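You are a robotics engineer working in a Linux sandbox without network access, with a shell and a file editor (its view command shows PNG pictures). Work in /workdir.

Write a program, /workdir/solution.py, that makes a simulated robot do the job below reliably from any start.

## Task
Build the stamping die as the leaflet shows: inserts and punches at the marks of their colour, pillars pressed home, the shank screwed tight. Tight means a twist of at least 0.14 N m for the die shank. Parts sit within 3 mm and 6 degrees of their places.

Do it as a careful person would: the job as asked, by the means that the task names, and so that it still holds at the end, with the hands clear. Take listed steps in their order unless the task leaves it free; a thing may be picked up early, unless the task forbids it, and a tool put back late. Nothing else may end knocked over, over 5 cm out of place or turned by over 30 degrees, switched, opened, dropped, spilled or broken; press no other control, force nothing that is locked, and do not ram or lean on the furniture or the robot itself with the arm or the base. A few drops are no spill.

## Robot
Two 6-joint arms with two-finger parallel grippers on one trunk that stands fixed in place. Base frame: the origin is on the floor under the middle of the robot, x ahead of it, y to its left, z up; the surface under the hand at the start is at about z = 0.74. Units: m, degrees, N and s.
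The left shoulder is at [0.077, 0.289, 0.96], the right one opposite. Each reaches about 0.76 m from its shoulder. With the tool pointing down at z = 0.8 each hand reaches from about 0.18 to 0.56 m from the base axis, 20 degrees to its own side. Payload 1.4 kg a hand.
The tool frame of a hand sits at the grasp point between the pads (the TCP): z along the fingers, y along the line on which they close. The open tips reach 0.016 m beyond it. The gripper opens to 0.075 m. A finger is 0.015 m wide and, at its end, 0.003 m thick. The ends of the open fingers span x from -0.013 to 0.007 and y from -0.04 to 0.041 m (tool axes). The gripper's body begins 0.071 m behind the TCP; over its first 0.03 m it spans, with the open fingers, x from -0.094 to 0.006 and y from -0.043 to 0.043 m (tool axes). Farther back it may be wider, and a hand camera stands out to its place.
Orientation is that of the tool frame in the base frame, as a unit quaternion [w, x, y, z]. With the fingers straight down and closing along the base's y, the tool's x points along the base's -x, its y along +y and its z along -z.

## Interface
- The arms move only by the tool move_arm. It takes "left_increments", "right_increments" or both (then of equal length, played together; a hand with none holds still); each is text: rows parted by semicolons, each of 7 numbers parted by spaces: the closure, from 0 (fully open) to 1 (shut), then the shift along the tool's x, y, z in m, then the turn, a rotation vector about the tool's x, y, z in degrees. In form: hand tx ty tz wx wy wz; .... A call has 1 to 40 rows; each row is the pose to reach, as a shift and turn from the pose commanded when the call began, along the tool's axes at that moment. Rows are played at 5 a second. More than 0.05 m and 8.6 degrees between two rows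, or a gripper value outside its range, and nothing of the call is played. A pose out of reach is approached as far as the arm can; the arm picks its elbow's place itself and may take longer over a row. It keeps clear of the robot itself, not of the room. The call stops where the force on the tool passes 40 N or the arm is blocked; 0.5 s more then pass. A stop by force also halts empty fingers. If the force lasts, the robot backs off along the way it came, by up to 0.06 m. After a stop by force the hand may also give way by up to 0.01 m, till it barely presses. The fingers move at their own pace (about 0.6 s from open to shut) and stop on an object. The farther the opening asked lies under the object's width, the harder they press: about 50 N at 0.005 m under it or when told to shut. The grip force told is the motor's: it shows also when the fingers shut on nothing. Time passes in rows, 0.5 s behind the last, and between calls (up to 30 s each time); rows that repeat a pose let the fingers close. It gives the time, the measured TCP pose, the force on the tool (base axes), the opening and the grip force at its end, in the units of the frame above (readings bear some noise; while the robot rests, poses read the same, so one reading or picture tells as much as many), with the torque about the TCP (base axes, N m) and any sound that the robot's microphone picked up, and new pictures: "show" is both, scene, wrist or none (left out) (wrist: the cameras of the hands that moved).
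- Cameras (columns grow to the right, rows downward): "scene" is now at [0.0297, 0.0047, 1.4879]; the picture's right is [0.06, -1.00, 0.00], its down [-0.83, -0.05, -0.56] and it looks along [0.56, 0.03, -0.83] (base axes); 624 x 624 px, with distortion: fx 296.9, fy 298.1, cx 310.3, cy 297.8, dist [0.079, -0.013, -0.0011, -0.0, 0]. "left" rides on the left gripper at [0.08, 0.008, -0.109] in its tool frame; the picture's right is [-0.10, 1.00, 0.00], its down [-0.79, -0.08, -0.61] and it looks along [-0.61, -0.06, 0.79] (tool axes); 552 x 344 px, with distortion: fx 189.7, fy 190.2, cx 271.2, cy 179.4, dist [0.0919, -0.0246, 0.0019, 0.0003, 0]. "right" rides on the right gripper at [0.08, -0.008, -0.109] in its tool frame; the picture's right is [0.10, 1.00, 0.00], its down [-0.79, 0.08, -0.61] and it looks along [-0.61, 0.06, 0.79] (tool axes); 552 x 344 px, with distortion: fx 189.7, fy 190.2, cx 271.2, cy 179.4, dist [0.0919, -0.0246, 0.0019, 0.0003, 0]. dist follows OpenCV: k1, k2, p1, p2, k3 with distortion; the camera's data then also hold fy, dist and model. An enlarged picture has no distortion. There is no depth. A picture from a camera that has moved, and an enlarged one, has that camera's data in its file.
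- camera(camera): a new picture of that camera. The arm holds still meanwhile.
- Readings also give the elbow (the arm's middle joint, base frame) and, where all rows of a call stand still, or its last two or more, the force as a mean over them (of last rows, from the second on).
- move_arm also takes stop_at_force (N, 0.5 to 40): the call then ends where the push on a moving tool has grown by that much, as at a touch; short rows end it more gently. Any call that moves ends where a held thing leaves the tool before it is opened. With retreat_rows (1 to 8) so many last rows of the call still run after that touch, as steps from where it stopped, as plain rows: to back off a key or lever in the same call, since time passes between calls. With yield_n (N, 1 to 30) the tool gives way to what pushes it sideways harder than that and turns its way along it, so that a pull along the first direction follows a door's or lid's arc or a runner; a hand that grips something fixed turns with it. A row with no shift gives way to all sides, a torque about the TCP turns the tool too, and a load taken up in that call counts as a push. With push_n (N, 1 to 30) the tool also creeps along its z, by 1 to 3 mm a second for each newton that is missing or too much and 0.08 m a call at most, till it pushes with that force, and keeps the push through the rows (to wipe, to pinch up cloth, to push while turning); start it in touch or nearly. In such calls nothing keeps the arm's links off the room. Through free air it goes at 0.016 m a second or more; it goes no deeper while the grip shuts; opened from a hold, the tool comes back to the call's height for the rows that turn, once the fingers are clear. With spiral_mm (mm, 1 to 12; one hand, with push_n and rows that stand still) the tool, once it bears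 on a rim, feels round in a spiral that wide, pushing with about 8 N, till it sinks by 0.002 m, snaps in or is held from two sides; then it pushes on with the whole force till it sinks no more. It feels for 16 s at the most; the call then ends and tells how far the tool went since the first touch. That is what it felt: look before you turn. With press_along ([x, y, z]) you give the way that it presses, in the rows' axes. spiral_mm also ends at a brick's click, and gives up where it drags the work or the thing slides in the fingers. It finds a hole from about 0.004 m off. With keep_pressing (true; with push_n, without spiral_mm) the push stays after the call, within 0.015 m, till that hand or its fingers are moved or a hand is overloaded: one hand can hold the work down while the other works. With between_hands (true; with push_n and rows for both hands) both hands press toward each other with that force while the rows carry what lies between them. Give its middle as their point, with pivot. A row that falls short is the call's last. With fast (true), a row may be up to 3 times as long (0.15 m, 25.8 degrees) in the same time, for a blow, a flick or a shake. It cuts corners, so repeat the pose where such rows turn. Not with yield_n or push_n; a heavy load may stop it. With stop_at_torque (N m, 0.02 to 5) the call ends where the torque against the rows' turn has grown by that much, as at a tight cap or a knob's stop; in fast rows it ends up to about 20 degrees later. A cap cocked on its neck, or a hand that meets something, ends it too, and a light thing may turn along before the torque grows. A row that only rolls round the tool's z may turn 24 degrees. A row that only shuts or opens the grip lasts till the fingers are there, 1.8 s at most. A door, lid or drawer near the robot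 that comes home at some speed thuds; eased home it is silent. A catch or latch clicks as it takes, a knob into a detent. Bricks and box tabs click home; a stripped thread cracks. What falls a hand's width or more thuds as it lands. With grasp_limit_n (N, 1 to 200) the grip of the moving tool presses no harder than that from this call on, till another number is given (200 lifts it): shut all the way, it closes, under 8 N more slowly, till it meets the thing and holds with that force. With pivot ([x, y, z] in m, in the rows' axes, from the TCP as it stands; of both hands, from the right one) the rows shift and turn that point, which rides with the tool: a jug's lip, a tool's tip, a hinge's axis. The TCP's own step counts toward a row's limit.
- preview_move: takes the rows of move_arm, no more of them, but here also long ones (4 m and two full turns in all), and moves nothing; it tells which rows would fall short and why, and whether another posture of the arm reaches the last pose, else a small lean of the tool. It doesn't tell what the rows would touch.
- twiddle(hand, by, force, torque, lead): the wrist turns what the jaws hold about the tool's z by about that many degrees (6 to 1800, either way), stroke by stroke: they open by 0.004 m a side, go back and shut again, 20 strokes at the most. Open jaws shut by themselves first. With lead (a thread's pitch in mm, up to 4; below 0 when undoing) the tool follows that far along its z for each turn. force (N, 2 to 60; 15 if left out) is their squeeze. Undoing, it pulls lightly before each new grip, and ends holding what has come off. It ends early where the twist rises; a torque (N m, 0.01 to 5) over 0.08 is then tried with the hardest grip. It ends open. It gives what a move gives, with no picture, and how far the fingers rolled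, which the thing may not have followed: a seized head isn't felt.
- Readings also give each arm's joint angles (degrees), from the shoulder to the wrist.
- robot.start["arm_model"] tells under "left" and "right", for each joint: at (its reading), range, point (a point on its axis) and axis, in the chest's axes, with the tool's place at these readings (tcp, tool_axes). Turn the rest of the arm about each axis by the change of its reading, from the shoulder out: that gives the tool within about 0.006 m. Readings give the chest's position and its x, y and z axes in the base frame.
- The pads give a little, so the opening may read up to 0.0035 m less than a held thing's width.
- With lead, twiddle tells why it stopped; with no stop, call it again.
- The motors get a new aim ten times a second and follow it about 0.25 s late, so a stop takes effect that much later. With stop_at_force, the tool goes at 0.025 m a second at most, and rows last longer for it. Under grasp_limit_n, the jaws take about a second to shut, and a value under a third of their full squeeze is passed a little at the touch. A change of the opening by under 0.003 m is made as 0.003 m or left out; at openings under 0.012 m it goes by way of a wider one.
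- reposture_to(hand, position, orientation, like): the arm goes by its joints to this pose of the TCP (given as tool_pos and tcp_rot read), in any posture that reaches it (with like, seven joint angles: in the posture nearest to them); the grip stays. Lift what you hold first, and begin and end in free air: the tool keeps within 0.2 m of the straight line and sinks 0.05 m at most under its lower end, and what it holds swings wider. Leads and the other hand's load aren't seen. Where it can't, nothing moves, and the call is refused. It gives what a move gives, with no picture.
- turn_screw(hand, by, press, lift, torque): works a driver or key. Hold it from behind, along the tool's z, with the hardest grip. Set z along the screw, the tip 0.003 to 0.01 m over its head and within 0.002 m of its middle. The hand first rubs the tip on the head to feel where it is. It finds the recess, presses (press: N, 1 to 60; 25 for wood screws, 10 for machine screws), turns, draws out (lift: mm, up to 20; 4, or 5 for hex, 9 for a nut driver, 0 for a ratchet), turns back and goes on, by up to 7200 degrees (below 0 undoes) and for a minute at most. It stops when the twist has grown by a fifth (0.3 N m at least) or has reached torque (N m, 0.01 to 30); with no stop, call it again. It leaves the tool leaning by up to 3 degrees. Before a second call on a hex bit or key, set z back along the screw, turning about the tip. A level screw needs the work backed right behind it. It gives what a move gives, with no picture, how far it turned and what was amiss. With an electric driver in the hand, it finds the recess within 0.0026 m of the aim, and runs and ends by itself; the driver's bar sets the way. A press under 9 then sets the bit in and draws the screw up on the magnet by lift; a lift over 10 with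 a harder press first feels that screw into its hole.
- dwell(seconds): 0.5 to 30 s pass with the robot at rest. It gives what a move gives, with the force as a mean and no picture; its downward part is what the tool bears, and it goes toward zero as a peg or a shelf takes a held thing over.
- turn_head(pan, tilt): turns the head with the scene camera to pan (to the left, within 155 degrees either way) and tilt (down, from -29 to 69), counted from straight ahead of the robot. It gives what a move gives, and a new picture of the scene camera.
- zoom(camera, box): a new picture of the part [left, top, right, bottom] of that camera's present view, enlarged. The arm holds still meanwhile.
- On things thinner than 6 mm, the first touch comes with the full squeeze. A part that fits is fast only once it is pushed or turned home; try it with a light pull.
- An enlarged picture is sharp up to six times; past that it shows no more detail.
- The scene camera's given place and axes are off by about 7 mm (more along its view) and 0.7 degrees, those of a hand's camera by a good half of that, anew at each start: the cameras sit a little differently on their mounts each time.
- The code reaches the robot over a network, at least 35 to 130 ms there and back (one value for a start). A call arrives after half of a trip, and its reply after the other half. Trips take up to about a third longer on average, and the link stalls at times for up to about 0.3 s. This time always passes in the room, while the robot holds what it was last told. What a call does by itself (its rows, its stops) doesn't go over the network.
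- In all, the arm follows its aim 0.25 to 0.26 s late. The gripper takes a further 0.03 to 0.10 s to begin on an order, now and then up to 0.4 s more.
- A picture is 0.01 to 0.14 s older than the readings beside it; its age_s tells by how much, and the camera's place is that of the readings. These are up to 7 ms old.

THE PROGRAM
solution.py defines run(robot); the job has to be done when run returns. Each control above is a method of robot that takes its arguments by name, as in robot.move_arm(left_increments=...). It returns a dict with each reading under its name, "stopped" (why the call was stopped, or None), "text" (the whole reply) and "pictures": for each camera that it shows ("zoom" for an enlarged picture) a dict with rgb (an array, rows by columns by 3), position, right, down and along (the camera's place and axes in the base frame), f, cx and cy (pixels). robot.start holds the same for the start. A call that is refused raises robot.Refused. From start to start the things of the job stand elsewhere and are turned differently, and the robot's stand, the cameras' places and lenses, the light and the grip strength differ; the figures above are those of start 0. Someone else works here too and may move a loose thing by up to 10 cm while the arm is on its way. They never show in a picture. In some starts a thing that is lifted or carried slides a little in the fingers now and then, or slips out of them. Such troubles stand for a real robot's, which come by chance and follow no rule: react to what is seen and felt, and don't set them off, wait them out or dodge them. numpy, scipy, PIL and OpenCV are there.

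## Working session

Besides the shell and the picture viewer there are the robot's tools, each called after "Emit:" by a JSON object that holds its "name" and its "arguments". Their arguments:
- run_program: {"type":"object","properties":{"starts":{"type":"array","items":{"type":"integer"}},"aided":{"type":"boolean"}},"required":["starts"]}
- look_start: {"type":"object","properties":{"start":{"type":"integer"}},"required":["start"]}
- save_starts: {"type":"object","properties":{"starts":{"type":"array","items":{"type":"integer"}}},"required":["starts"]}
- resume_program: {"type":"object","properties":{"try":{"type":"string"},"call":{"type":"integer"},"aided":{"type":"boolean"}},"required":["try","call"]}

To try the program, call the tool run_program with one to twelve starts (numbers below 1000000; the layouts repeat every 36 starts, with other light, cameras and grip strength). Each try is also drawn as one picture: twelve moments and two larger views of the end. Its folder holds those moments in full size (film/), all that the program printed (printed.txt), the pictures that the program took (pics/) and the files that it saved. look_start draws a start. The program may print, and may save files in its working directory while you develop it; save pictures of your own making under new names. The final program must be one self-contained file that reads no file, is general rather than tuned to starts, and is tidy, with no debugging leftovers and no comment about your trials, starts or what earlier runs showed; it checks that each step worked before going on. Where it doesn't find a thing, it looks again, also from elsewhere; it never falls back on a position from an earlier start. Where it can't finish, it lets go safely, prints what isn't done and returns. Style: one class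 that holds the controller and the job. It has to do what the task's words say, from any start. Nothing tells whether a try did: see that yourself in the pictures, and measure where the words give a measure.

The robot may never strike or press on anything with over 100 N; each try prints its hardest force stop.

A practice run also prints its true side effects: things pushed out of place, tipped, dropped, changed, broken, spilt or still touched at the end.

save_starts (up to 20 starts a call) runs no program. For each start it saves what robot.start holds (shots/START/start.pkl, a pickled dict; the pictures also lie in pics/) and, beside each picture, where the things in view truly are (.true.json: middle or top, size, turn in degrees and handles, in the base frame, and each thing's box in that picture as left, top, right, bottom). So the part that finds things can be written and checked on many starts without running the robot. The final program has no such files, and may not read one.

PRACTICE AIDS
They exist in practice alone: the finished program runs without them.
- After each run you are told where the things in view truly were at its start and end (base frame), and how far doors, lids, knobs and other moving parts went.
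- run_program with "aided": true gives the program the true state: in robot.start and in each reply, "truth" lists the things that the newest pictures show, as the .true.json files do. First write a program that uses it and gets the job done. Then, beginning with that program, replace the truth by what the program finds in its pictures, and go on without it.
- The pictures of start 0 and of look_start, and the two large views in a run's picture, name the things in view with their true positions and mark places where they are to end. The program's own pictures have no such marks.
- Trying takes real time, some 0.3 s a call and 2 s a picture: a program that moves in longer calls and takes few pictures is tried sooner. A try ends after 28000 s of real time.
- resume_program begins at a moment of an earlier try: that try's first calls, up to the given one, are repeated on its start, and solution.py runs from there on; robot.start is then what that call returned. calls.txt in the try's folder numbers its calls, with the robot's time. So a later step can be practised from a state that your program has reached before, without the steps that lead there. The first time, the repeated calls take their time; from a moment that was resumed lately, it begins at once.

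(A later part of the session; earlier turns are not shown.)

Emit:
{"name": "run_program", "arguments": {"starts": [49,38,47,53,40,41,44,46], "aided": true}}

```text
start 49: the program ran to its end; ended at 1155 s after 510 calls; force stops 0; side effects: none; picture: runs/048_start49/film.png
truly, at the start (base frame, m): die shoe middle [0.246, 0.145, 0.752], turned 79.0 degrees; strip guide middle [0.35, 0.532, 0.754], turned -169.0 degrees; die spring middle [0.49, 0.165, 0.756], turned 51.0 degrees; bronze bush middle [0.552, -0.33, 0.751], turned -15.0 degrees; strip guide middle [0.551, 0.548, 0.754], turned -7.0 degrees; die spring middle [0.27, -0.198, 0.756], turned 118.0 degrees; bronze bush middle [0.411, 0.065, 0.751], turned -147.0 degrees; pilot insert middle [0.281, -0.134, 0.752], turned -40.0 degrees; pilot punch middle [0.49, -0.182, 0.778], turned -90.0 degrees; slot insert middle [0.337, -0.081, 0.752], turned 33.0 degrees; slot punch middle [0.49, -0.099, 0.779], turned -90.0 degrees; form insert middle [0.379, -0.233, 0.752], turned -6.0 degrees; form punch middle [0.49, -0.224, 0.778], turned -90.0 degrees; parting insert middle [0.313, 0.005, 0.752], turned 35.0 degrees; parting punch middle [0.49, -0.14, 0.778], turned -90.0 degrees; stripper plate middle [0.455, 0.288, 0.745], turned -16.0 degrees
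truly, at the end (base frame, m): die shoe middle [0.279, 0.068, 0.752], turned 79.0 degrees; strip guide middle [0.301, 0.063, 0.762], turned 79.0 degrees; die spring middle [0.266, 0.003, 0.802], turned 16.0 degrees; bronze bush middle [0.291, 0.133, 0.829], turned 58.0 degrees; strip guide middle [0.257, 0.072, 0.762], turned -101.0 degrees; die spring middle [0.291, 0.133, 0.802], turned 139.0 degrees; bronze bush middle [0.266, 0.003, 0.829], turned -164.0 degrees; pilot insert middle [0.272, 0.029, 0.76], turned 79.0 degrees; pilot punch middle [0.49, -0.182, 0.778], turned -90.0 degrees; slot insert middle [0.277, 0.055, 0.76], turned 79.0 degrees; slot punch middle [0.49, -0.099, 0.779], turned -90.0 degrees; form insert middle [0.282, 0.081, 0.76], turned 79.0 degrees; form punch middle [0.49, -0.224, 0.778], turned -90.0 degrees; parting insert middle [0.286, 0.106, 0.76], turned -100.0 degrees; parting punch middle [0.49, -0.14, 0.778], turned -90.0 degrees; stripper plate middle [0.279, 0.067, 0.781], turned -101.0 degrees
drops {'grey insert': 'edge', 'red punch': 'edge', 'holder': 'any'}
Trouble: the yellow insert is not where it was.
Trouble: injected drop.
Trouble: stopped in row 4 (left hand): the held thing left the tool; the commanded pose is now the measured one.
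Trouble: injected drop.
Trouble: the holder cannot be reached.
Trouble: the holder cannot be reached.
Trouble: a move fell short.
Trouble: the holder cannot be reached.
Trouble: the holder cannot be reached.
Trouble: the holder cannot be reached.
Trouble: the holder cannot be reached.
Not done: holder, red punch, yellow punch, blue punch, grey punch, top plate, shank, tightening the shank
[510 t1063 f469] real 1765 cpu 1012

start 38: the program ran to its end; ended at 70 s after 26 calls; force stops 0; side effects: none; picture: runs/048_start38/film.png
truly, at the start (base frame, m): die shoe middle [0.394, -0.091, 0.752], turned -152.0 degrees; strip guide middle [0.367, 0.328, 0.754], turned 21.0 degrees; die spring middle [0.212, -0.097, 0.756], turned 116.0 degrees; bronze bush middle [0.534, -0.489, 0.751], turned -148.0 degrees; strip guide middle [0.517, 0.379, 0.754], turned 35.0 degrees; die spring middle [0.186, -0.377, 0.756], turned 72.0 degrees; bronze bush middle [0.361, -0.235, 0.751], turned -85.0 degrees; pilot insert middle [0.29, -0.342, 0.752], turned 110.0 degrees; pilot punch middle [0.44, -0.382, 0.778], turned -90.0 degrees; slot insert middle [0.174, -0.193, 0.752], turned -74.0 degrees; slot punch middle [0.44, -0.299, 0.779], turned -90.0 degrees; form insert middle [0.291, -0.29, 0.752], turned -144.0 degrees; form punch middle [0.44, -0.424, 0.778], turned -90.0 degrees; parting insert middle [0.236, -0.314, 0.752], turned 97.0 degrees; parting punch middle [0.44, -0.34, 0.778], turned -90.0 degrees; stripper plate middle [0.214, 0.161, 0.745], turned 72.0 degrees
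truly, at the end (base frame, m): die shoe middle [0.394, -0.091, 0.752], turned -152.0 degrees; strip guide middle [0.367, 0.328, 0.754], turned 21.0 degrees; die spring middle [0.212, -0.097, 0.756], turned 116.0 degrees; bronze bush middle [0.534, -0.489, 0.751], turned -148.0 degrees; strip guide middle [0.517, 0.379, 0.754], turned 35.0 degrees; die spring middle [0.186, -0.377, 0.756], turned 72.0 degrees; bronze bush middle [0.361, -0.235, 0.751], turned -85.0 degrees; pilot insert middle [0.29, -0.342, 0.752], turned 110.0 degrees; pilot punch middle [0.44, -0.382, 0.778], turned -90.0 degrees; slot insert middle [0.174, -0.193, 0.752], turned -74.0 degrees; slot punch middle [0.44, -0.299, 0.779], turned -90.0 degrees; form insert middle [0.291, -0.29, 0.752], turned -144.0 degrees; form punch middle [0.44, -0.424, 0.778], turned -90.0 degrees; parting insert middle [0.236, -0.314, 0.752], turned 97.0 degrees; parting punch middle [0.44, -0.34, 0.778], turned -90.0 degrees; stripper plate middle [0.214, 0.161, 0.745], turned 72.0 degrees
drops {'pillar': 'edge', 'blue punch': 'edge', 'grey insert': 'edge'}
Trouble: the left arm could not be calibrated.
Trouble: a pose is out of reach.
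Trouble: a pose is out of reach.
Trouble: a pose is out of reach.
Trouble: a pose is out of reach.
Trouble: a pose is out of reach.
Trouble: a pose is out of reach.
Trouble: a pose is out of reach.
Trouble: a pose is out of reach.
Trouble: a pose is out of reach.
Trouble: a pose is out of reach.
Trouble: a pose is out of reach.
Trouble: a pose is out of reach.
Trouble: a pose is out of reach.
Trouble: a pose is out of reach.
Trouble: a pose is out of reach.
Not done: finding the parts, placing the shoe, red insert, yellow insert, blue insert, grey insert, guide, guide, pillar, pillar, stripper, spring, spring, bush, bush, holder, red punch, yellow punch, blue punch, grey punch, top plate, shank, tightening the shank
[26 t70 f86] real 66 cpu 15

start 47: the program ran to its end; ended at 1013 s after 401 calls; force stops 0; side effects: none; picture: runs/048_start47/film.png
truly, at the start (base frame, m): die shoe middle [0.512, 0.193, 0.752], turned -76.0 degrees; strip guide middle [0.519, 0.515, 0.754], turned 11.0 degrees; die spring middle [0.379, 0.111, 0.756], turned 42.0 degrees; bronze bush middle [0.634, -0.387, 0.751], turned 127.0 degrees; strip guide middle [0.532, 0.328, 0.754], turned -10.0 degrees; die spring middle [0.271, -0.156, 0.756], turned -149.0 degrees; bronze bush middle [0.291, 0.035, 0.751], turned 130.0 degrees; pilot insert middle [0.218, -0.158, 0.752], turned -56.0 degrees; pilot punch middle [0.49, -0.232, 0.778], turned -90.0 degrees; slot insert middle [0.395, -0.037, 0.752], turned 1.0 degrees; slot punch middle [0.49, -0.149, 0.779], turned -90.0 degrees; form insert middle [0.407, -0.274, 0.752], turned 69.0 degrees; form punch middle [0.49, -0.274, 0.778], turned -90.0 degrees; parting insert middle [0.395, -0.179, 0.752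], turned 130.0 degrees; parting punch middle [0.49, -0.19, 0.778], turned -90.0 degrees; stripper plate middle [0.217, 0.371, 0.745], turned -95.0 degrees
truly, at the end (base frame, m): die shoe middle [0.374, 0.014, 0.752], turned -87.0 degrees; strip guide middle [0.519, 0.515, 0.754], turned 11.0 degrees; die spring middle [0.252, -0.063, 0.756], turned 6.0 degrees; bronze bush middle [0.634, -0.387, 0.751], turned 127.0 degrees; strip guide middle [0.437, 0.185, 0.754], turned -60.0 degrees; die spring middle [0.271, -0.156, 0.756], turned -149.0 degrees; bronze bush middle [0.231, 0.002, 0.751], turned -127.0 degrees; pilot insert middle [0.372, 0.052, 0.76], turned -87.0 degrees; pilot punch middle [0.49, -0.232, 0.778], turned -90.0 degrees; slot insert middle [0.373, 0.027, 0.76], turned 93.0 degrees; slot punch middle [0.49, -0.149, 0.779], turned -90.0 degrees; form insert middle [0.375, 0.001, 0.76], turned 93.0 degrees; form punch middle [0.49, -0.274, 0.778], turned -90.0 degrees; parting insert middle [0.376, -0.025, 0.76], turned -87.0 degrees; parting punch middle [0.49, -0.19, 0.778], turned -90.0 degrees; stripper plate middle [0.217, 0.371, 0.745], turned -95.0 degrees
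drops {'guide': 'on', 'shank': 'any', 'blue insert': 'on'}
Trouble: the fingers missed the blue insert.
Trouble: injected drop.
Trouble: the guide cannot be reached.
Trouble: the guide cannot be reached.
Trouble: the guide is not where it was.
Trouble: the guide is not where it was.
Trouble: the guide cannot be reached.
Trouble: the fingers missed the guide.
Trouble: the guide is not where it was.
Not done: guide, guide, pillar, pillar, stripper, spring, spring, bush, bush, holder, red punch, yellow punch, blue punch, grey punch, top plate, shank, tightening the shank
[401 t1013 f902] real 732 cpu 257

start 53: the program ran to its end; ended at 1604 s after 713 calls; force stops 0; side effects: none; picture: runs/048_start53/film.png
truly, at the start (base frame, m): die shoe middle [0.515, 0.146, 0.752], turned 15.0 degrees; strip guide middle [0.495, 0.312, 0.754], turned -129.0 degrees; die spring middle [0.365, -0.25, 0.756], turned -107.0 degrees; bronze bush middle [0.723, -0.072, 0.751], turned -72.0 degrees; strip guide middle [0.377, 0.146, 0.754], turned 83.0 degrees; die spring middle [0.276, -0.124, 0.756], turned 117.0 degrees; bronze bush middle [0.712, 0.049, 0.751], turned -124.0 degrees; pilot insert middle [0.404, -0.074, 0.752], turned 107.0 degrees; pilot punch middle [0.54, -0.132, 0.778], turned -90.0 degrees; slot insert middle [0.306, 0.019, 0.752], turned -28.0 degrees; slot punch middle [0.54, -0.049, 0.779], turned -90.0 degrees; form insert middle [0.448, -0.178, 0.752], turned -77.0 degrees; form punch middle [0.54, -0.174, 0.778], turned -90.0 degrees; parting insert middle [0.389, 0.021, 0.752], turned 29.0 degrees; parting punch middle [0.54, -0.09, 0.778], turned -90.0 degrees; stripper plate middle [0.376, 0.397, 0.745], turned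 -112.0 degrees
truly, at the end (base frame, m): die shoe middle [0.345, 0.021, 0.752], turned 15.0 degrees; strip guide middle [0.339, 0.042, 0.762], turned -165.0 degrees; die spring middle [0.408, 0.037, 0.802], turned -72.0 degrees; bronze bush middle [0.408, 0.038, 0.829], turned -17.0 degrees; strip guide middle [0.35, -0.001, 0.762], turned -165.0 degrees; die spring middle [0.281, 0.005, 0.802], turned 133.0 degrees; bronze bush middle [0.281, 0.004, 0.829], turned -116.0 degrees; pilot insert middle [0.307, 0.011, 0.76], turned -165.0 degrees; pilot punch middle [0.362, 0.032, 0.838], turned -121.0 degrees; slot insert middle [0.332, 0.017, 0.76], turned -166.0 degrees; slot punch middle [0.54, -0.049, 0.779], turned -90.0 degrees; form insert middle [0.357, 0.024, 0.76], turned -165.0 degrees; form punch middle [0.54, -0.174, 0.778], turned -90.0 degrees; parting insert middle [0.382, 0.031, 0.76], turned 15.0 degrees; parting punch middle [0.54, -0.09, 0.778], turned -90.0 degrees; stripper plate middle [0.345, 0.021, 0.781], turned -165.0 degrees
drops {'red punch': 'on', 'bush': 'edge', 'red insert': 'any'}
Trouble: injected drop.
Trouble: injected drop.
Trouble: the holder is not where it was.
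Trouble: injected drop.
Trouble: the red punch is not where it was.
Trouble: the red punch cannot be reached.
Trouble: the red punch cannot be reached.
Trouble: the red punch cannot be reached.
Trouble: the red punch cannot be reached.
Trouble: the red punch cannot be reached.
Trouble: the red punch cannot be reached.
Not done: red punch, yellow punch, blue punch, grey punch, top plate, shank, tightening the shank
[713 t1604 f903] real 1370 cpu 500

start 40: the program ran to its end; ended at 1828 s after 808 calls; force stops 0; side effects: none; picture: runs/048_start40/film.png
truly, at the start (base frame, m): die shoe middle [0.367, 0.081, 0.752], turned 172.0 degrees; strip guide middle [0.365, 0.432, 0.754], turned 163.0 degrees; die spring middle [0.392, -0.234, 0.756], turned 60.0 degrees; bronze bush middle [0.408, -0.408, 0.751], turned 53.0 degrees; strip guide middle [0.574, 0.165, 0.754], turned 115.0 degrees; die spring middle [0.426, -0.048, 0.756], turned -4.0 degrees; bronze bush middle [0.227, -0.113, 0.751], turned 85.0 degrees; pilot insert middle [0.267, -0.264, 0.752], turned 112.0 degrees; pilot punch middle [0.49, -0.232, 0.778], turned -90.0 degrees; slot insert middle [0.273, -0.01, 0.752], turned 160.0 degrees; slot punch middle [0.49, -0.149, 0.779], turned -90.0 degrees; form insert middle [0.43, -0.144, 0.752], turned 30.0 degrees; form punch middle [0.49, -0.274, 0.778], turned -90.0 degrees; parting insert middle [0.295, -0.135, 0.752], turned -55.0 degrees; parting punch middle [0.49, -0.19, 0.778], turned -90.0 degrees; stripper plate middle [0.226, 0.285, 0.745], turned -99.0 degrees
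truly, at the end (base frame, m): die shoe middle [0.305, 0.038, 0.752], turned 173.0 degrees; strip guide middle [0.301, 0.016, 0.762], turned 173.0 degrees; die spring middle [0.238, 0.046, 0.802], turned 107.0 degrees; bronze bush middle [0.239, 0.046, 0.829], turned 132.0 degrees; strip guide middle [0.307, 0.06, 0.762], turned 173.0 degrees; die spring middle [0.369, 0.03, 0.802], turned 15.0 degrees; bronze bush middle [0.37, 0.03, 0.829], turned -164.0 degrees; pilot insert middle [0.343, 0.033, 0.76], turned 173.0 degrees; pilot punch middle [0.342, 0.033, 0.81], turned 173.0 degrees; slot insert middle [0.318, 0.037, 0.76], turned 173.0 degrees; slot punch middle [0.317, 0.036, 0.81], turned -7.0 degrees; form insert middle [0.291, 0.04, 0.76], turned 173.0 degrees; form punch middle [0.411, -0.083, 0.746], turned 152.0 degrees; parting insert middle [0.266, 0.043, 0.76], turned -7.0 degrees; parting punch middle [0.49, -0.19, 0.778], turned -90.0 degrees; stripper plate middle [0.304, 0.038, 0.781], turned 173.0 degrees
drops {'bush': 'edge', 'yellow punch': 'any', 'stripper': 'on'}
Trouble: injected drop.
Trouble: injected drop.
Trouble: stopped in row 7 (right hand): the held thing left the tool; the commanded pose is now the measured one.
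Trouble: the fingers missed the yellow punch.
Trouble: the yellow punch is not where it was.
Trouble: stopped in row 8 (right hand): the held thing left the tool; the commanded pose is now the measured one.
Trouble: stopped in row 23 (right hand): the held thing left the tool; the commanded pose is now the measured one.
Trouble: there is no place to set the blue punch down.
Trouble: there is no place to set the blue punch down.
Trouble: there is no place to set the blue punch down.
Trouble: there is no place to set the blue punch down.
Trouble: there is no place to set the blue punch down.
Trouble: there is no place to set the blue punch down.
Trouble: there is no place to set the blue punch down.
Not done: blue punch, grey punch, top plate, shank, tightening the shank
[808 t1828 f634] real 1329 cpu 356

start 41: the program ran to its end; ended at 1611 s after 836 calls; force stops 0; side effects: none; picture: runs/048_start41/film.png
truly, at the start (base frame, m): die shoe middle [0.284, 0.072, 0.752], turned 92.0 degrees; strip guide middle [0.527, 0.334, 0.754], turned -126.0 degrees; die spring middle [0.391, -0.103, 0.756], turned -97.0 degrees; bronze bush middle [0.458, -0.074, 0.751], turned 30.0 degrees; strip guide middle [0.538, 0.483, 0.754], turned 20.0 degrees; die spring middle [0.534, -0.482, 0.756], turned -9.0 degrees; bronze bush middle [0.257, -0.387, 0.751], turned 125.0 degrees; pilot insert middle [0.305, -0.273, 0.752], turned -78.0 degrees; pilot punch middle [0.49, -0.332, 0.778], turned -90.0 degrees; slot insert middle [0.303, -0.078, 0.752], turned 166.0 degrees; slot punch middle [0.49, -0.249, 0.779], turned -90.0 degrees; form insert middle [0.567, -0.332, 0.752], turned -148.0 degrees; form punch middle [0.49, -0.374, 0.778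], turned -90.0 degrees; parting insert middle [0.354, -0.241, 0.752], turned 121.0 degrees; parting punch middle [0.49, -0.29, 0.778], turned -90.0 degrees; stripper plate middle [0.286, 0.322, 0.745], turned 96.0 degrees
truly, at the end (base frame, m): die shoe middle [0.3, 0.043, 0.752], turned 92.0 degrees; strip guide middle [0.322, 0.044, 0.762], turned 92.0 degrees; die spring middle [0.302, -0.023, 0.802], turned -76.0 degrees; bronze bush middle [0.302, -0.023, 0.829], turned 78.0 degrees; strip guide middle [0.278, 0.042, 0.762], turned -88.0 degrees; die spring middle [0.297, 0.108, 0.802], turned 70.0 degrees; pilot insert middle [0.301, 0.004, 0.76], turned 92.0 degrees; pilot punch middle [0.3, 0.004, 0.81], turned -88.0 degrees; slot insert middle [0.3, 0.029, 0.76], turned -88.0 degrees; slot punch middle [0.3, 0.03, 0.81], turned 92.0 degrees; form insert middle [0.3, 0.056, 0.76], turned -87.0 degrees; form punch middle [0.299, 0.055, 0.81], turned 92.0 degrees; parting insert middle [0.298, 0.082, 0.76], turned -88.0 degrees; parting punch middle [0.298, 0.082, 0.81], turned 92.0 degrees; stripper plate middle [0.3, 0.042, 0.781], turned -88.0 degrees; punch plate middle [0.299, 0.043, 0.827], turned -88.0 degrees
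drops {'red punch': 'edge', 'blue insert': 'edge', 'yellow punch': 'on'}
Trouble: injected drop.
Trouble: injected drop.
Trouble: there is no place to set the red punch down.
Trouble: there is no place to set the red punch down.
Trouble: injected drop.
The die is built.
[836 t1611 f480] real 1106 cpu 132

start 44: the program ran to its end; ended at 1581 s after 716 calls; force stops 0; side effects: none; picture: runs/048_start44/film.png
truly, at the start (base frame, m): die shoe middle [0.306, 0.149, 0.752], turned 173.0 degrees; strip guide middle [0.553, 0.46, 0.754], turned -128.0 degrees; die spring middle [0.402, 0.261, 0.756], turned 61.0 degrees; bronze bush middle [0.261, -0.143, 0.751], turned 108.0 degrees; strip guide middle [0.461, 0.632, 0.754], turned 159.0 degrees; die spring middle [0.247, -0.2, 0.756], turned 57.0 degrees; bronze bush middle [0.583, -0.153, 0.751], turned -98.0 degrees; pilot insert middle [0.365, -0.107, 0.752], turned -25.0 degrees; pilot punch middle [0.49, -0.132, 0.778], turned -90.0 degrees; slot insert middle [0.372, 0.05, 0.752], turned -55.0 degrees; slot punch middle [0.49, -0.049, 0.779], turned -90.0 degrees; form insert middle [0.398, -0.028, 0.752], turned 82.0 degrees; form punch middle [0.49, -0.174, 0.778], turned -90.0 degrees; parting insert middle [0.223, -0.021, 0.752], turned 68.0 degrees; parting punch middle [0.49, -0.09, 0.778], turned -90.0 degrees; stripper plate middle [0.265, 0.58, 0.745], turned -97.0 degrees
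truly, at the end (base frame, m): die shoe middle [0.295, 0.044, 0.752], turned 173.0 degrees; strip guide middle [0.298, 0.066, 0.762], turned 173.0 degrees; die spring middle [0.36, 0.036, 0.802], turned 29.0 degrees; bronze bush middle [0.36, 0.036, 0.829], turned 140.0 degrees; strip guide middle [0.292, 0.022, 0.762], turned 173.0 degrees; die spring middle [0.229, 0.052, 0.802], turned 90.0 degrees; bronze bush middle [0.229, 0.052, 0.829], turned -54.0 degrees; pilot insert middle [0.334, 0.039, 0.76], turned -6.0 degrees; pilot punch middle [0.334, 0.039, 0.81], turned 174.0 degrees; slot insert middle [0.309, 0.043, 0.76], turned -7.0 degrees; slot punch middle [0.308, 0.042, 0.81], turned 171.0 degrees; form insert middle [0.283, 0.046, 0.76], turned -6.0 degrees; form punch middle [0.309, 0.007, 0.81], turned -171.0 degrees; parting insert middle [0.256, 0.049, 0.76], turned -7.0 degrees; parting punch middle [0.49, -0.09, 0.778], turned -90.0 degrees; stripper plate middle [0.295, 0.044, 0.781], turned 173.0 degrees
drops {'yellow punch': 'on', 'stripper': 'any', 'blue punch': 'on'}
Trouble: injected drop.
Trouble: the stripper is not where it was.
Trouble: the stripper cannot be reached.
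Trouble: injected drop.
Trouble: there is no way to take the yellow punch.
Trouble: injected drop.
Trouble: the blue punch is not where it was.
Trouble: the blue punch cannot be reached.
Trouble: the blue punch is not where it was.
Trouble: the blue punch cannot be reached.
Trouble: the blue punch is not where it was.
Trouble: the blue punch cannot be reached.
Trouble: the blue punch is not where it was.
Not done: blue punch, grey punch, top plate, shank, tightening the shank
[716 t1581 f926] real 1151 cpu 314

start 46: the program ran to its end; ended at 1530 s after 842 calls; force stops 0; side effects: none; picture: runs/048_start46/film.png
truly, at the start (base frame, m): die shoe middle [0.333, 0.19, 0.752], turned 90.0 degrees; strip guide middle [0.579, 0.374, 0.754], turned -100.0 degrees; die spring middle [0.558, 0.143, 0.756], turned -74.0 degrees; bronze bush middle [0.333, 0.033, 0.751], turned 74.0 degrees; strip guide middle [0.518, 0.266, 0.754], turned -40.0 degrees; die spring middle [0.601, 0.025, 0.756], turned -65.0 degrees; bronze bush middle [0.568, 0.075, 0.751], turned -73.0 degrees; pilot insert middle [0.316, -0.072, 0.752], turned 85.0 degrees; pilot punch middle [0.49, -0.132, 0.778], turned -90.0 degrees; slot insert middle [0.422, 0.125, 0.752], turned 11.0 degrees; slot punch middle [0.49, -0.049, 0.779], turned -90.0 degrees; form insert middle [0.38, -0.116, 0.752], turned -131.0 degrees; form punch middle [0.49, -0.174, 0.778], turned -90.0 degrees; parting insert middle [0.404, -0.004, 0.752], turned -31.0 degrees; parting punch middle [0.49, -0.09, 0.778], turned -90.0 degrees; stripper plate middle [0.33, 0.489, 0.745], turned 96.0 degrees
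truly, at the end (base frame, m): die shoe middle [0.297, 0.063, 0.752], turned 90.0 degrees; strip guide middle [0.275, 0.063, 0.762], turned -90.0 degrees; die spring middle [0.297, -0.003, 0.802], turned -83.0 degrees; bronze bush middle [0.297, -0.003, 0.829], turned 106.0 degrees; strip guide middle [0.319, 0.063, 0.762], turned -90.0 degrees; die spring middle [0.297, 0.129, 0.802], turned -109.0 degrees; bronze bush middle [0.298, 0.129, 0.829], turned -77.0 degrees; pilot insert middle [0.297, 0.024, 0.76], turned 90.0 degrees; pilot punch middle [0.297, 0.024, 0.81], turned -90.0 degrees; slot insert middle [0.298, 0.05, 0.76], turned -92.0 degrees; slot punch middle [0.297, 0.05, 0.81], turned -90.0 degrees; form insert middle [0.298, 0.076, 0.76], turned -90.0 degrees; form punch middle [0.297, 0.076, 0.81], turned -90.0 degrees; parting insert middle [0.298, 0.102, 0.76], turned -90.0 degrees; parting punch middle [0.298, 0.102, 0.81], turned -91.0 degrees; stripper plate middle [0.298, 0.063, 0.781], turned -90.0 degrees
drops {'spring': 'any', 'yellow insert': 'on', 'red insert': 'on'}
Trouble: injected drop.
Trouble: injected drop.
Trouble: stopped in row 24 (left hand): the held thing left the tool; the commanded pose is now the measured one.
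Trouble: stopped in row 8 (left hand): the held thing left the tool; the commanded pose is now the measured one.
The die is built.
[842 t1530 f622] real 995 cpu 82
```

```bash
cd /workdir; ALL=1 dev/tg 048_start38 0 30 200 | head -60; python3 dev/vf.py 048_start38 l 0 90 | head -100 | cut -c1-160 | tail -50
```

```text
[3 t12 f0] travel [-0.1 -1. 0.7] 
[5 t20 f0] travel [ 0. -0.6 0.7] 
[8 t20 f63] overlook ['yellow insert'] ['pillar', 'pillar', 'red punch', 'yellow punch', 'blue punch', 'grey punch', 'shank']
[10 t41 f73] travel [-0.7 -1.8 1.1] 
[14 t51 f79] travel [-0.9 -0.7 -0.1] 
[16 t55 f83] travel [ 0.3 1.6 -0.5] 
[18 t58 f84] travel [-1.3 -0.4 -1.1] 
[20 t63 f85] travel [ 0.8 1.7 -0.2] 
[22 t65 f86] glide [-0.2 0.4 -0.5] C 121.4
[22 t65 f86] !! travel a pose is out of reach
[23 t66 f86] glide [-1.7 1.2 0.5] C 141.9
[23 t66 f86] !! travel a pose is out of reach
[24 t67 f86] glide [-2.4 0.2 -0.3] C 161.6
[24 t67 f86] !! travel a pose is out of reach
[25 t69 f86] glide [-0.3 1. -0.3] C 181.3
[25 t69 f86] !! travel a pose is out of reach
[26 t70 f86] glide [ 0.6 1.8 -0.8] C 200.5
[26 t70 f86] !! travel a pose is out of reach
[26 t70 f86] !! travel a pose is out of reach
[26 t70 f86] !! travel a pose is out of reach
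[26 t70 f86] == STEP survey False fail 7
[26 t70 f86] !! travel a pose is out of reach
[26 t70 f86] !! travel a pose is out of reach
[26 t70 f86] !! travel a pose is out of reach
[26 t70 f86] !! travel a pose is out of reach
[26 t70 f86] !! travel a pose is out of reach
[26 t70 f86] !! travel a pose is out of reach
[26 t70 f86] !! travel a pose is out of reach
[26 t70 f86] !! travel a pose is out of reach
[26 t70 f86] == STEP free_hands False fail 7
36 call 8 scene match bush 1 0.8 [-0.89 -1.02 -3.04 -0.02  0.1   0.19]
37 call 8 scene match bush 1 0.77 [ 0.59 -0.03  0.03  0.19 -0.1   0.17]
38 call 8 scene match bush 1 0.77 [ 0.59 -0.03  0.03  0.19 -0.1   0.17]
39 call 8 scene match red insert 1 0.77 [ 0.15  0.92 -1.42  0.13 -0.02  3.36]
40 call 8 scene match red insert 1 0.79 [-0.17  0.82 -1.48  0.06 -0.03  1.28]
41 call 8 scene match red insert 1 0.79 [ 0.01  1.01 -1.47  0.12 -0.05  3.59]
42 call 8 scene match yellow insert 1 0.33 [ 0.07  0.52 -0.71 -0.01 -0.02  1.62]
43 call 8 scene match yellow insert 1 0.31 [ -1.29   6.53 -12.75  -0.12  -0.04   2.45]
44 call 8 scene match yellow insert 1 0.37 [ 1.71 -0.15 -1.34  0.01  0.1  -0.78]
45 call 8 scene match yellow insert 1 0.27 [-1.4   5.21 -5.97 -0.15 -0.03 -0.12]
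46 call 8 scene match blue insert 1 0.71 [ 0.96  0.22 -0.74 -0.09 -0.16 -3.91]
47 call 8 scene match blue insert 1 0.7 [-0.34  0.11 -0.6  -0.06 -0.2  -4.65]
48 call 8 scene match blue insert 1 0.71 [-0.16  0.17 -0.7  -0.06 -0.18 -4.78]
49 call 8 scene match blue insert 1 0.7 [-0.67 -0.24 -0.48  0.09 -0.07  5.35]
50 call 8 scene match grey insert 1 0.55 [ 1.67  1.08 -3.2  -0.08  0.05 -1.93]
51 call 8 scene match grey insert 1 0.55 [ 1.66  1.21 -3.36 -0.08  0.05 -1.48]
52 call 8 scene match grey insert 1 0.47 [-0.25 -0.75 -0.54 -0.02 -0.05  1.68]
53 call 8 scene match grey insert 1 0.43 [ 0.68 -1.96 -1.41  0.19  0.03 -3.13]
54 call 8 scene match rack 1 0.65 [-2.38  3.94  5.07 -0.06 -0.09  3.15]
55 call 8 scene match rack 1 0.58 [-0.62  1.19  3.7  -0.07 -0.13  2.34]
56 call 8 scene match rack 1 0.66 [-3.02  4.54  5.22 -0.09 -0.08  3.25]
57 call 8 scene match rack 1 0.63 [-1.22  7.39  8.87 -0.04  0.13 -0.37]
58 call 8 scene match yellow insert 1 0.31 [ -1.11   6.09 -12.6   -0.11  -0.05   0.22]
59 call 8 scene match yellow insert 1 0.32 [ 0.    1.06 -2.2  -0.02 -0.02  0.12]
60 call 8 scene match yellow insert 1 0.31 [ 0.25 -5.77 -3.81  0.19  0.04 -0.18]
61 call 8 scene match yellow insert 1 0.5 [ -1.73   8.23 -10.85  -0.19  -0.03  -1.82]
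62 call 8 scene read_rack rack 8 0.74 [-0.81  1.31 -2.26  0.05  0.74  0.5 ]
63 call 8 scene match shoe 1 0.92 [ 0.02 -0.01  0.14 -0.72  0.45  0.03]
64 call 8 scene match shoe 1 0.76 [ 1.33  0.32 -0.04  0.48 -0.46  0.25]
65 call 8 scene match shoe 1 0.92 [-1.23 -0.52  0.35 -0.75  0.41  0.23]
66 call 8 scene match shoe 1 0.92 [ 1.19 -1.19 -0.21 -0.66  0.52 -0.45]
67 call 8 scene match shoe 1 0.76 [-1.33 -0.71 -0.52  0.45 -0.56  0.33]
68 call 8 scene match top plate 1 0.84 [-1.28  2.5   4.36  0.06 -0.74 -0.03]
69 call 8 scene match top plate 1 0.83 [-1.74  4.29  3.6   0.03 -0.79  1.27]
70 call 8 scene match top plate 1 0.83 [-2.74  3.98  3.56  0.01 -0.82  1.09]
71 call 8 scene match guide 1 0.81 [-0.46 -0.25  0.95  0.42 -0.17 -0.06]
72 call 8 scene match guide 1 0.81 [ 0.92 -0.03  2.44  0.48 -0.03 -1.08]
73 call 11 left learn_eye ? 1 0.9 [-6.66 -0.73 -3.84 -0.17 -0.1   0.04]
74 call 12 left match shoe 1 0.59 [ 9.18 20.57 14.1  -1.08  1.64  0.9 ]
75 call 12 left match shoe 1 0.73 [ 0.42  5.86  5.81 -2.5  -1.36  2.24]
76 call 12 left match shoe 1 0.74 [ 4.36  4.59  5.8  -2.49 -1.36  1.34]
77 call 12 left match shoe 1 0.73 [ 4.24  4.54  5.8  -2.5  -1.35  1.18]
78 call 12 left match shoe 1 0.73 [ 3.93  5.1   5.79 -2.49 -1.34  0.78]
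79 call 15 left match shoe 1 0.26 [-5.28  1.16 16.13  0.22  0.08 -3.82]
80 call 15 left match shoe 1 0.35 [-0.84  0.5  -0.36 -0.06  0.22  1.07]
81 call 15 left match shoe 1 0.4 [ 2.81  1.32 10.02 -0.29 -0.02 -1.72]
82 call 15 left match shoe 1 0.16 [-5.23  2.95  0.29  0.12 -0.3   1.78]
83 call 17 left match shoe 1 0.12 [-6.16 -5.65  6.02  0.12  0.02  5.25]
84 call 19 left match top plate 1 0.11 [ 0.1   0.65  0.38  0.14 -0.24  0.46]
85 call 21 left match guide 1 0.08 [ 0.23  0.3  -0.61 -0.07  0.08  0.24]
```

```bash
cd /workdir; cat dev/vf.py | head -30; python3 dev/vf.py 048_start38 76 81 83 84
```

```text
"""vf.py RUN [fit numbers]: list or draw logged fits"""
from harness import *
def load(run): return pickle.load(open(sorted(glob.glob(f'/workdir/runs/{run}*'))[0]+'/log.pkl','rb'))
def getview(L,f):
    d=L['views'][f['view']]; return make_view(cv2.imdecode(d['jpg'],1)[:,:,::-1].copy(),f['pose'],d['focal'],d['centre'],camera=d['camera'],own=[],no=0)
def name(sh):
    for k,s in SHAPES.items():
        if len(s.solids)==len(sh.solids) and len(s.edges)==len(sh.edges) and all(a.corners.shape==b.corners.shape and np.allclose(a.corners,b.corners) for a,b in zip(s.solids,sh.solids)) and len(s.spots)==len(sh.spots) and all(np.array_equal(a,b) for a,b in zip(s.spots,sh.spots)): return k
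    return '?'
if __name__=='__main__':
    L=load(sys.argv[1]); a=sys.argv[2:]
    if a and a[0]=='l':
        for i,f in list(enumerate(L['fits']))[int(a[1]):int(a[2])]:
            v=L['views'][f['view']]; print(i,'call',v['call'],v['camera'],f['by'],name(f['bodies'][0][0]),len(f['bodies']),round(f['support'],2),vector_of(inv(f['pivot'])@f['move']@f['pivot']))
    else:
        ims=[]; k=2 if len(a)<=4 else 1
        for t in a:
            f=L['fits'][int(t.rstrip('r'))]; v=getview(L,f); B=[(s,f['move']@p) for s,p in f['bodies']]
            im=cv2.resize(v.rgb,None,fx=k,fy=k,interpolation=cv2.INTER_CUBIC) if t.endswith('r') else draw(v,B,f['others'],k=k)
            if v.camera=='scene': im=crop(im,v,B,k,60)
            ims.append(label(im,f"{t} {f['support']:.2f}"))
        sheet(ims,2 if k==2 else 3,scale=.75 if k==2 else 1)
```

View /workdir/out/m.png

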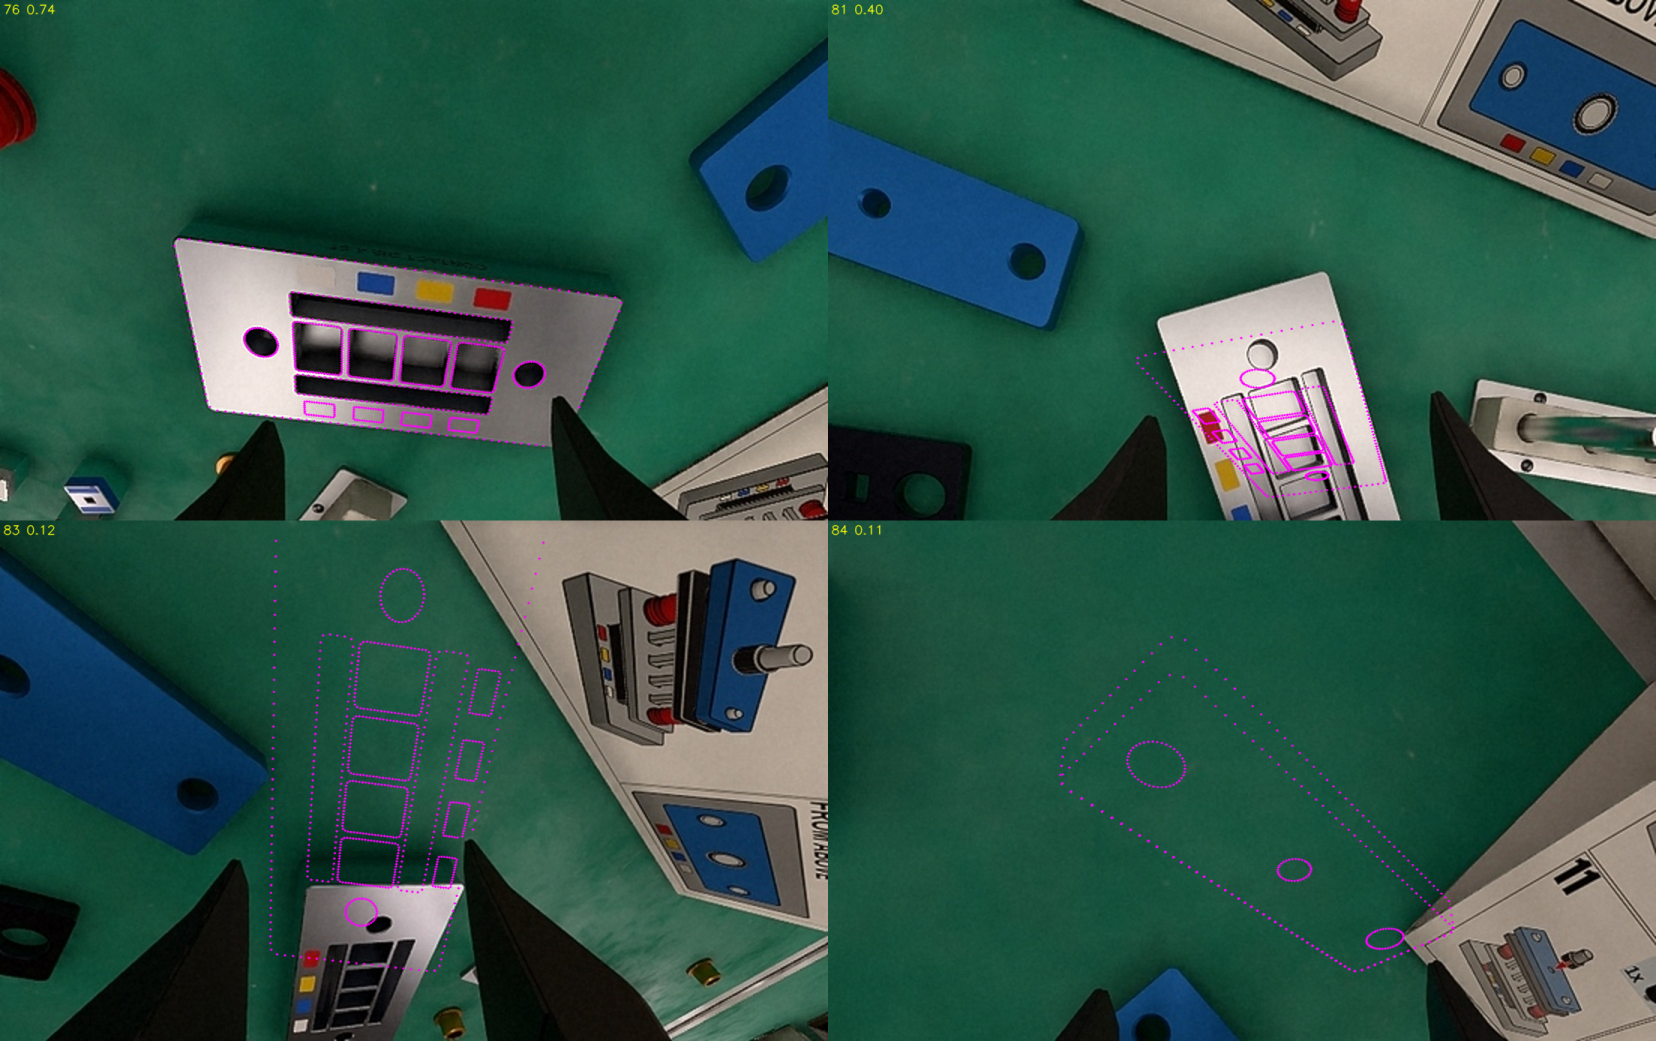

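```bash
cd /workdir; dev/sm 048_start49 200 30; dev/sm 048_start47 200 40; dev/sm 048_start53 200 30; dev/sm 048_start40 200 30; dev/sm 048_start44 200 30;
```

```text
== 048_start49 Not done: holder, red punch, yellow punch, blue punch, grey punch, top plate, shank, tightening the shank [510 t1063 f469] real 1765 cpu 1012 
[101 t258 f206] !! find_closely the yellow insert is not where it was
[181 t374 f272] DROP grey insert edge [346. 46. 789.] die [ -9. -72. 49.]
[181 t374 f272] !! travel injected drop
[326 t652 f379] TEXT move_arm stopped in row 4 (left hand): the held thing left the tool; the commanded pose is now the measured one
[461 t886 f437] TEXT move_arm heard: thud
[462 t888 f437] DROP holder any [210. 91. 898.] die [ 6. 68. 158.]
[462 t888 f437] !! travel injected drop
[471 t904 f447] review ['holder'] [] [-0.4 -1.3 -1.3 0.1 -0.1 -0.2] s0.81 10
[475 t919 f455] hunt holder loose [165. 79. 740.] 8 true []
[475 t919 f455] twist_for holder None
[475 t919 f455] !! shove the holder cannot be reached
[482 t963 f457] twist_for holder None
[482 t963 f457] !! shove the holder cannot be reached
[485 t963 f459] twist_for holder None
[492 t1045 f461] TEXT move_arm left hand out of reach, approached as far as the arm can: row 2 (row 2: the arm would meet the robot's body; short by 0.005 m and 0.0 degrees)
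[492 t1046 f461] !! play a move fell short
[501 t1063 f463] twist_for holder None
[501 t1063 f463] !! shove the holder cannot be reached
[504 t1063 f465] twist_for holder None
[504 t1063 f465] !! shove the holder cannot be reached
[507 t1063 f467] twist_for holder None
[507 t1063 f467] !! shove the holder cannot be reached
[510 t1063 f469] twist_for holder None
[510 t1063 f469] !! shove the holder cannot be reached
== 048_start47 Not done: guide, guide, pillar, pillar, stripper, spring, spring, bush, bush, holder, red punch, yellow punch, blue punch, grey punch, top plate, shan
[166 t356 f228] !! grasp the fingers missed the blue insert
[230 t471 f291] DROP guide on [303. 15. 780.] die [ -0. -22. 40.]
[230 t471 f291] !! travel injected drop
[239 t486 f323] review ['guide'] [] [ 0.5 -0.7 4.4 -0.5 -0.3 -0.1] s0.57 32
[248 t517 f371] seated guide False [ 0.1 -0. -1.2 -0. 0. -0.1] s0.20 [ 1.2 -2.9 1.4 2.4 -1.1 0.3] s0.52 [ 1.2 2.9 -0.3 8.1 0.3 -0.2] s0.57
[248 t517 f371] hunt guide on its side propped [311. 16. 764.] 48 true [(array([519., 515., 754.]), 0, 248), (array([314., 13., 774.]), 39, 248)]
[248 t517 f371] twist_for guide on its side None
[263 t577 f409] review ['guide on its side'] [] [ 0.3 0.1 -0.7 0. 0. 0.2] s0.24 37
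[263 t577 f409] shove guide on its side None
[263 t577 f409] !! set_aside the guide cannot be reached
[268 t585 f441] review ['guide on its side'] [] [ 0.1 -1.7 3.9 -0.1 -0.2 -0. ] s0.54 32
[274 t607 f477] hunt guide on its side propped [340. 30. 770.] 36 true [(array([519., 515., 754.]), 0, 274), (array([357., 30., 773.]), 25, 274)]
[274 t607 f477] twist_for guide on its side None
[288 t662 f515] review ['guide on its side'] [] [-9.1 -2.6 1.4 0.1 -0.4 1. ] s0.38 37
[288 t662 f515] shove guide on its side None
[288 t662 f515] !! set_aside the guide cannot be reached
[293 t670 f547] review ['guide on its side'] [] [-0. -1.6 3.7 -0.1 -0.2 0. ] s0.54 32
[298 t690 f583] hunt guide on end propped [352. -27. 765.] 36 true [(array([519., 515., 754.]), 0, 298), (array([356., 12., 773.]), 25, 298)]
[304 t718 f584] !! find_closely the guide is not where it was
[311 t732 f616] review ['guide on end'] [] [-0. -1.7 3.7 -0.1 -0.2 -0. ] s0.54 32
[316 t753 f652] hunt guide on its side propped [337. 16. 763.] 36 true [(array([519., 515., 754.]), 0, 316), (array([356., 12., 773.]), 25, 316)]
[316 t753 f652] twist_for guide on its side None
[322 t805 f653] !! find_closely the guide is not where it was
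[329 t818 f685] review ['guide on its side'] [] [-0. -1.7 3.6 -0.1 -0.2 0. ] s0.54 32
[339 t849 f725] seated guide False [ 0. -0.4 11.6 0.1 -0. -0. ] s0.46 [-0.7 -1.6 0.6 1.2 0.7 -0.4] s0.49 [-0.3 0.1 -5.3 -0.2 0.8 -0.5] s0.46
[339 t849 f725] hunt guide on its side propped [348. 16. 770.] 40 true [(array([519., 515., 754.]), 0, 339), (array([356., 12., 773.]), 25, 339)]
[339 t849 f725] twist_for guide on its side None
[352 t884 f758] review ['guide on its side'] [] [-0.9 -1.2 3.7 -0.1 -0.2 -0. ] s0.54 32
[352 t884 f758] shove guide on its side None
[352 t884 f758] !! set_aside the guide cannot be reached
[357 t891 f790] review ['guide on its side'] [] [-0. -1.7 3.7 -0.1 -0.2 0. ] s0.54 32
[363 t912 f826] hunt guide on end propped [350. -23. 771.] 36 true [(array([519., 515., 754.]), 0, 363), (array([356., 12., 773.]), 25, 363)]
[368 t923 f827] !! grasp the fingers missed the guide
[376 t938 f859] review ['guide on end'] [] [-0. -1.7 3.7 -0.1 -0.2 0. ] s0.54 32
[382 t960 f895] hunt guide propped [346. 3. 765.] 36 true [(array([519., 515., 754.]), 0, 382), (array([356., 12., 773.]), 25, 382)]
[398 t1002 f902] !! find_closely the guide is not where it was
== 048_start53 Not done: red punch, yellow punch, blue punch, grey punch, top plate, shank, tightening the shank [713 t1604 f903] real 1370 cpu 500 
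[115 t274 f203] DROP red insert any [340. -12. 790.] die [-25. -71. 50.]
[115 t274 f203] !! travel injected drop
[321 t634 f384] press guide False '' 4.0 [ 0.3 -0.4 8.2]
[470 t889 f436] DROP bush edge [664. 90. 811.] die [337. -18. 71.]
[470 t889 f436] !! travel injected drop
[550 t1028 f490] twist_for holder None
[566 t1062 f498] shove holder [553. 649.]
[568 t1068 f502] !! find_closely the holder is not where it was
[620 t1169 f520] DROP red punch on [327. -5. 843.] die [-12. -27. 103.]
[620 t1169 f520] !! travel injected drop
[628 t1183 f522] review ['red punch'] [] [-0.5 -0.9 0.1 -0.3 0. 0.1] s0.72 2
[634 t1201 f586] hunt red punch on its side propped [400. 80. 765.] 64 true [(array([362., 32., 838.]), 86, 634)]
[634 t1201 f586] twist_for red punch on its side None
[640 t1241 f587] !! find_closely the red punch is not where it was
[646 t1253 f589] review ['red punch on its side'] [] [-0. 0. 0.1 -0.3 0. -0. ] s0.72 2
[652 t1270 f637] hunt red punch on its side propped [353. 40. 788.] 48 true [(array([362., 32., 838.]), 86, 652)]
[652 t1270 f637] twist_for red punch on its side None
[652 t1270 f637] !! shove the red punch cannot be reached
[658 t1310 f639] review ['red punch on its side'] [] [-0.1 0. 0.1 -0.3 0.1 0. ] s0.71 2
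[664 t1328 f687] hunt red punch on its side propped [359. 46. 787.] 48 true [(array([362., 32., 838.]), 86, 664)]
[664 t1328 f687] twist_for red punch on its side None
[664 t1328 f687] !! shove the red punch cannot be reached
[670 t1370 f689] review ['red punch on its side'] [] [-0. -0. 0.2 -0.3 -0. 0. ] s0.72 2
[675 t1386 f737] hunt red punch on its side propped [356. 45. 787.] 48 true [(array([362., 32., 838.]), 86, 675)]
[675 t1386 f737] twist_for red punch on its side None
[675 t1386 f737] !! shove the red punch cannot be reached
[681 t1428 f739] review ['red punch on its side'] [] [-0.1 0.1 0.2 -0.3 0. -0. ] s0.71 2
[687 t1445 f787] hunt red punch on its side propped [357. 47. 787.] 48 true [(array([362., 32., 838.]), 86, 687)]
[687 t1445 f787] twist_for red punch on its side None
[687 t1445 f787] !! shove the red punch cannot be reached
== 048_start40 Not done: blue punch, grey punch, top plate, shank, tightening the shank [808 t1828 f634] real 1329 cpu 356 
[298 t596 f270] DROP stripper on [376. 370. 756.] die [ -26. -337. 16.]
[298 t596 f270] !! travel injected drop
[305 t605 f283] review ['stripper'] [] [ 0.7 -1.4 -1.4 -0.2 0.1 0.4] s0.75 13
[311 t621 f311] hunt stripper propped [378. 375. 751.] 28 true [(array([378., 374., 753.]), 6, 311)]
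[402 t797 f341] TEXT move_arm heard: thud
[403 t799 f341] DROP bush edge [314. -28. 860.] die [-17. 64. 120.]
[403 t799 f341] !! travel injected drop
[516 t1021 f399] TEXT move_arm stopped in row 7 (right hand): the held thing left the tool; the commanded pose is now the measured one
[525 t1035 f417] review ['yellow punch'] [] [-0.9 0.6 -1.1 -0.1 0. 0.2] s0.75 18
[531 t1054 f461] hunt yellow punch on its face propped [ 498. -120. 774.] 44 true [(array([ 490., -147., 778.]), 3, 531)]
[537 t1065 f462] !! grasp the fingers missed the yellow punch
[545 t1078 f480] review ['yellow punch on its face'] [] [-0.5 -0.1 -1.2 -0.1 0.1 -0. ] s0.75 18
[551 t1097 f508] hunt yellow punch on its face propped [ 490. -134. 774.] 28 true [(array([ 490., -147., 778.]), 3, 551)]
[566 t1122 f514] !! find_closely the yellow punch is not where it was
[596 t1191 f532] TEXT move_arm stopped in row 8 (right hand): the held thing left the tool; the commanded pose is now the measured one
[634 t1266 f554] TEXT move_arm heard: thud | stopped in row 23 (right hand): the held thing left the tool; the commanded pose is now the measured one
[652 t1308 f564] !! landing there is no place to set the blue punch down
[658 t1348 f564] put_away left
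[675 t1387 f571] !! landing there is no place to set the blue punch down
[681 t1428 f571] put_away left
[697 t1469 f579] !! landing there is no place to set the blue punch down
[704 t1515 f579] put_away left
[719 t1553 f589] !! landing there is no place to set the blue punch down
[747 t1631 f604] !! landing there is no place to set the blue punch down
[774 t1707 f619] !! landing there is no place to set the blue punch down
[799 t1779 f634] !! landing there is no place to set the blue punch down
[805 t1817 f634] put_away right
== 048_start44 Not done: blue punch, grey punch, top plate, shank, tightening the shank [716 t1581 f926] real 1151 cpu 314 
[291 t552 f277] TEXT move_arm heard: thud
[292 t554 f277] DROP stripper any [316. 120. 879.] die [ -3. -77. 139.]
[292 t554 f277] !! travel injected drop
[300 t567 f288] twist_for stripper None
[316 t609 f298] shove stripper [346. 138.]
[319 t619 f301] !! find_closely the stripper is not where it was
[325 t629 f309] twist_for stripper None
[340 t670 f325] shove stripper [317. 124.]
[340 t670 f325] twist_for stripper None
[340 t670 f325] !! set_aside the stripper cannot be reached
[345 t674 f333] twist_for stripper None
[360 t714 f345] shove stripper [442. 110.]
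[544 t1049 f414] TEXT move_arm heard: thud
[544 t1050 f414] DROP yellow punch on [319. 31. 874.] die [-21. 12. 134.]
[544 t1050 f414] !! travel injected drop
[564 t1089 f426] !! take there is no way to take the yellow punch
[605 t1182 f444] TEXT move_arm heard: thud
[606 t1184 f444] DROP blue punch on [313. 6. 876.] die [-17. 37. 136.]
[606 t1184 f444] !! travel injected drop
[613 t1196 f446] review ['blue punch'] [] [-0.9 -1. -0.2 -0.3 0.5 0.2] s0.71 2
[620 t1217 f526] hunt blue punch on its face propped [302. -15. 787.] 80 true [(array([309., 7., 810.]), 1, 620)]
[622 t1227 f527] !! find_closely the blue punch is not where it was
[629 t1242 f529] review ['blue punch on its face'] [] [-0.1 -0. -0.3 -0.3 0.5 0. ] s0.71 2
[635 t1260 f577] hunt blue punch on its face propped [329. 7. 787.] 48 true [(array([309., 7., 810.]), 1, 635)]
[635 t1260 f577] twist_for blue punch on its face None
[635 t1260 f577] !! shove the blue punch cannot be reached
[642 t1303 f579] review ['blue punch on its face'] [] [-0.1 -0. -0.3 -0.3 0.5 0. ] s0.71 2
[649 t1324 f659] hunt blue punch on its face propped [304. -20. 787.] 80 true [(array([309., 7., 810.]), 1, 649)]
[651 t1335 f660] !! find_closely the blue punch is not where it was
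[658 t1350 f662] review ['blue punch on its face'] [] [-0.1 -0. -0.2 -0.3 0.5 -0. ] s0.71 2
```

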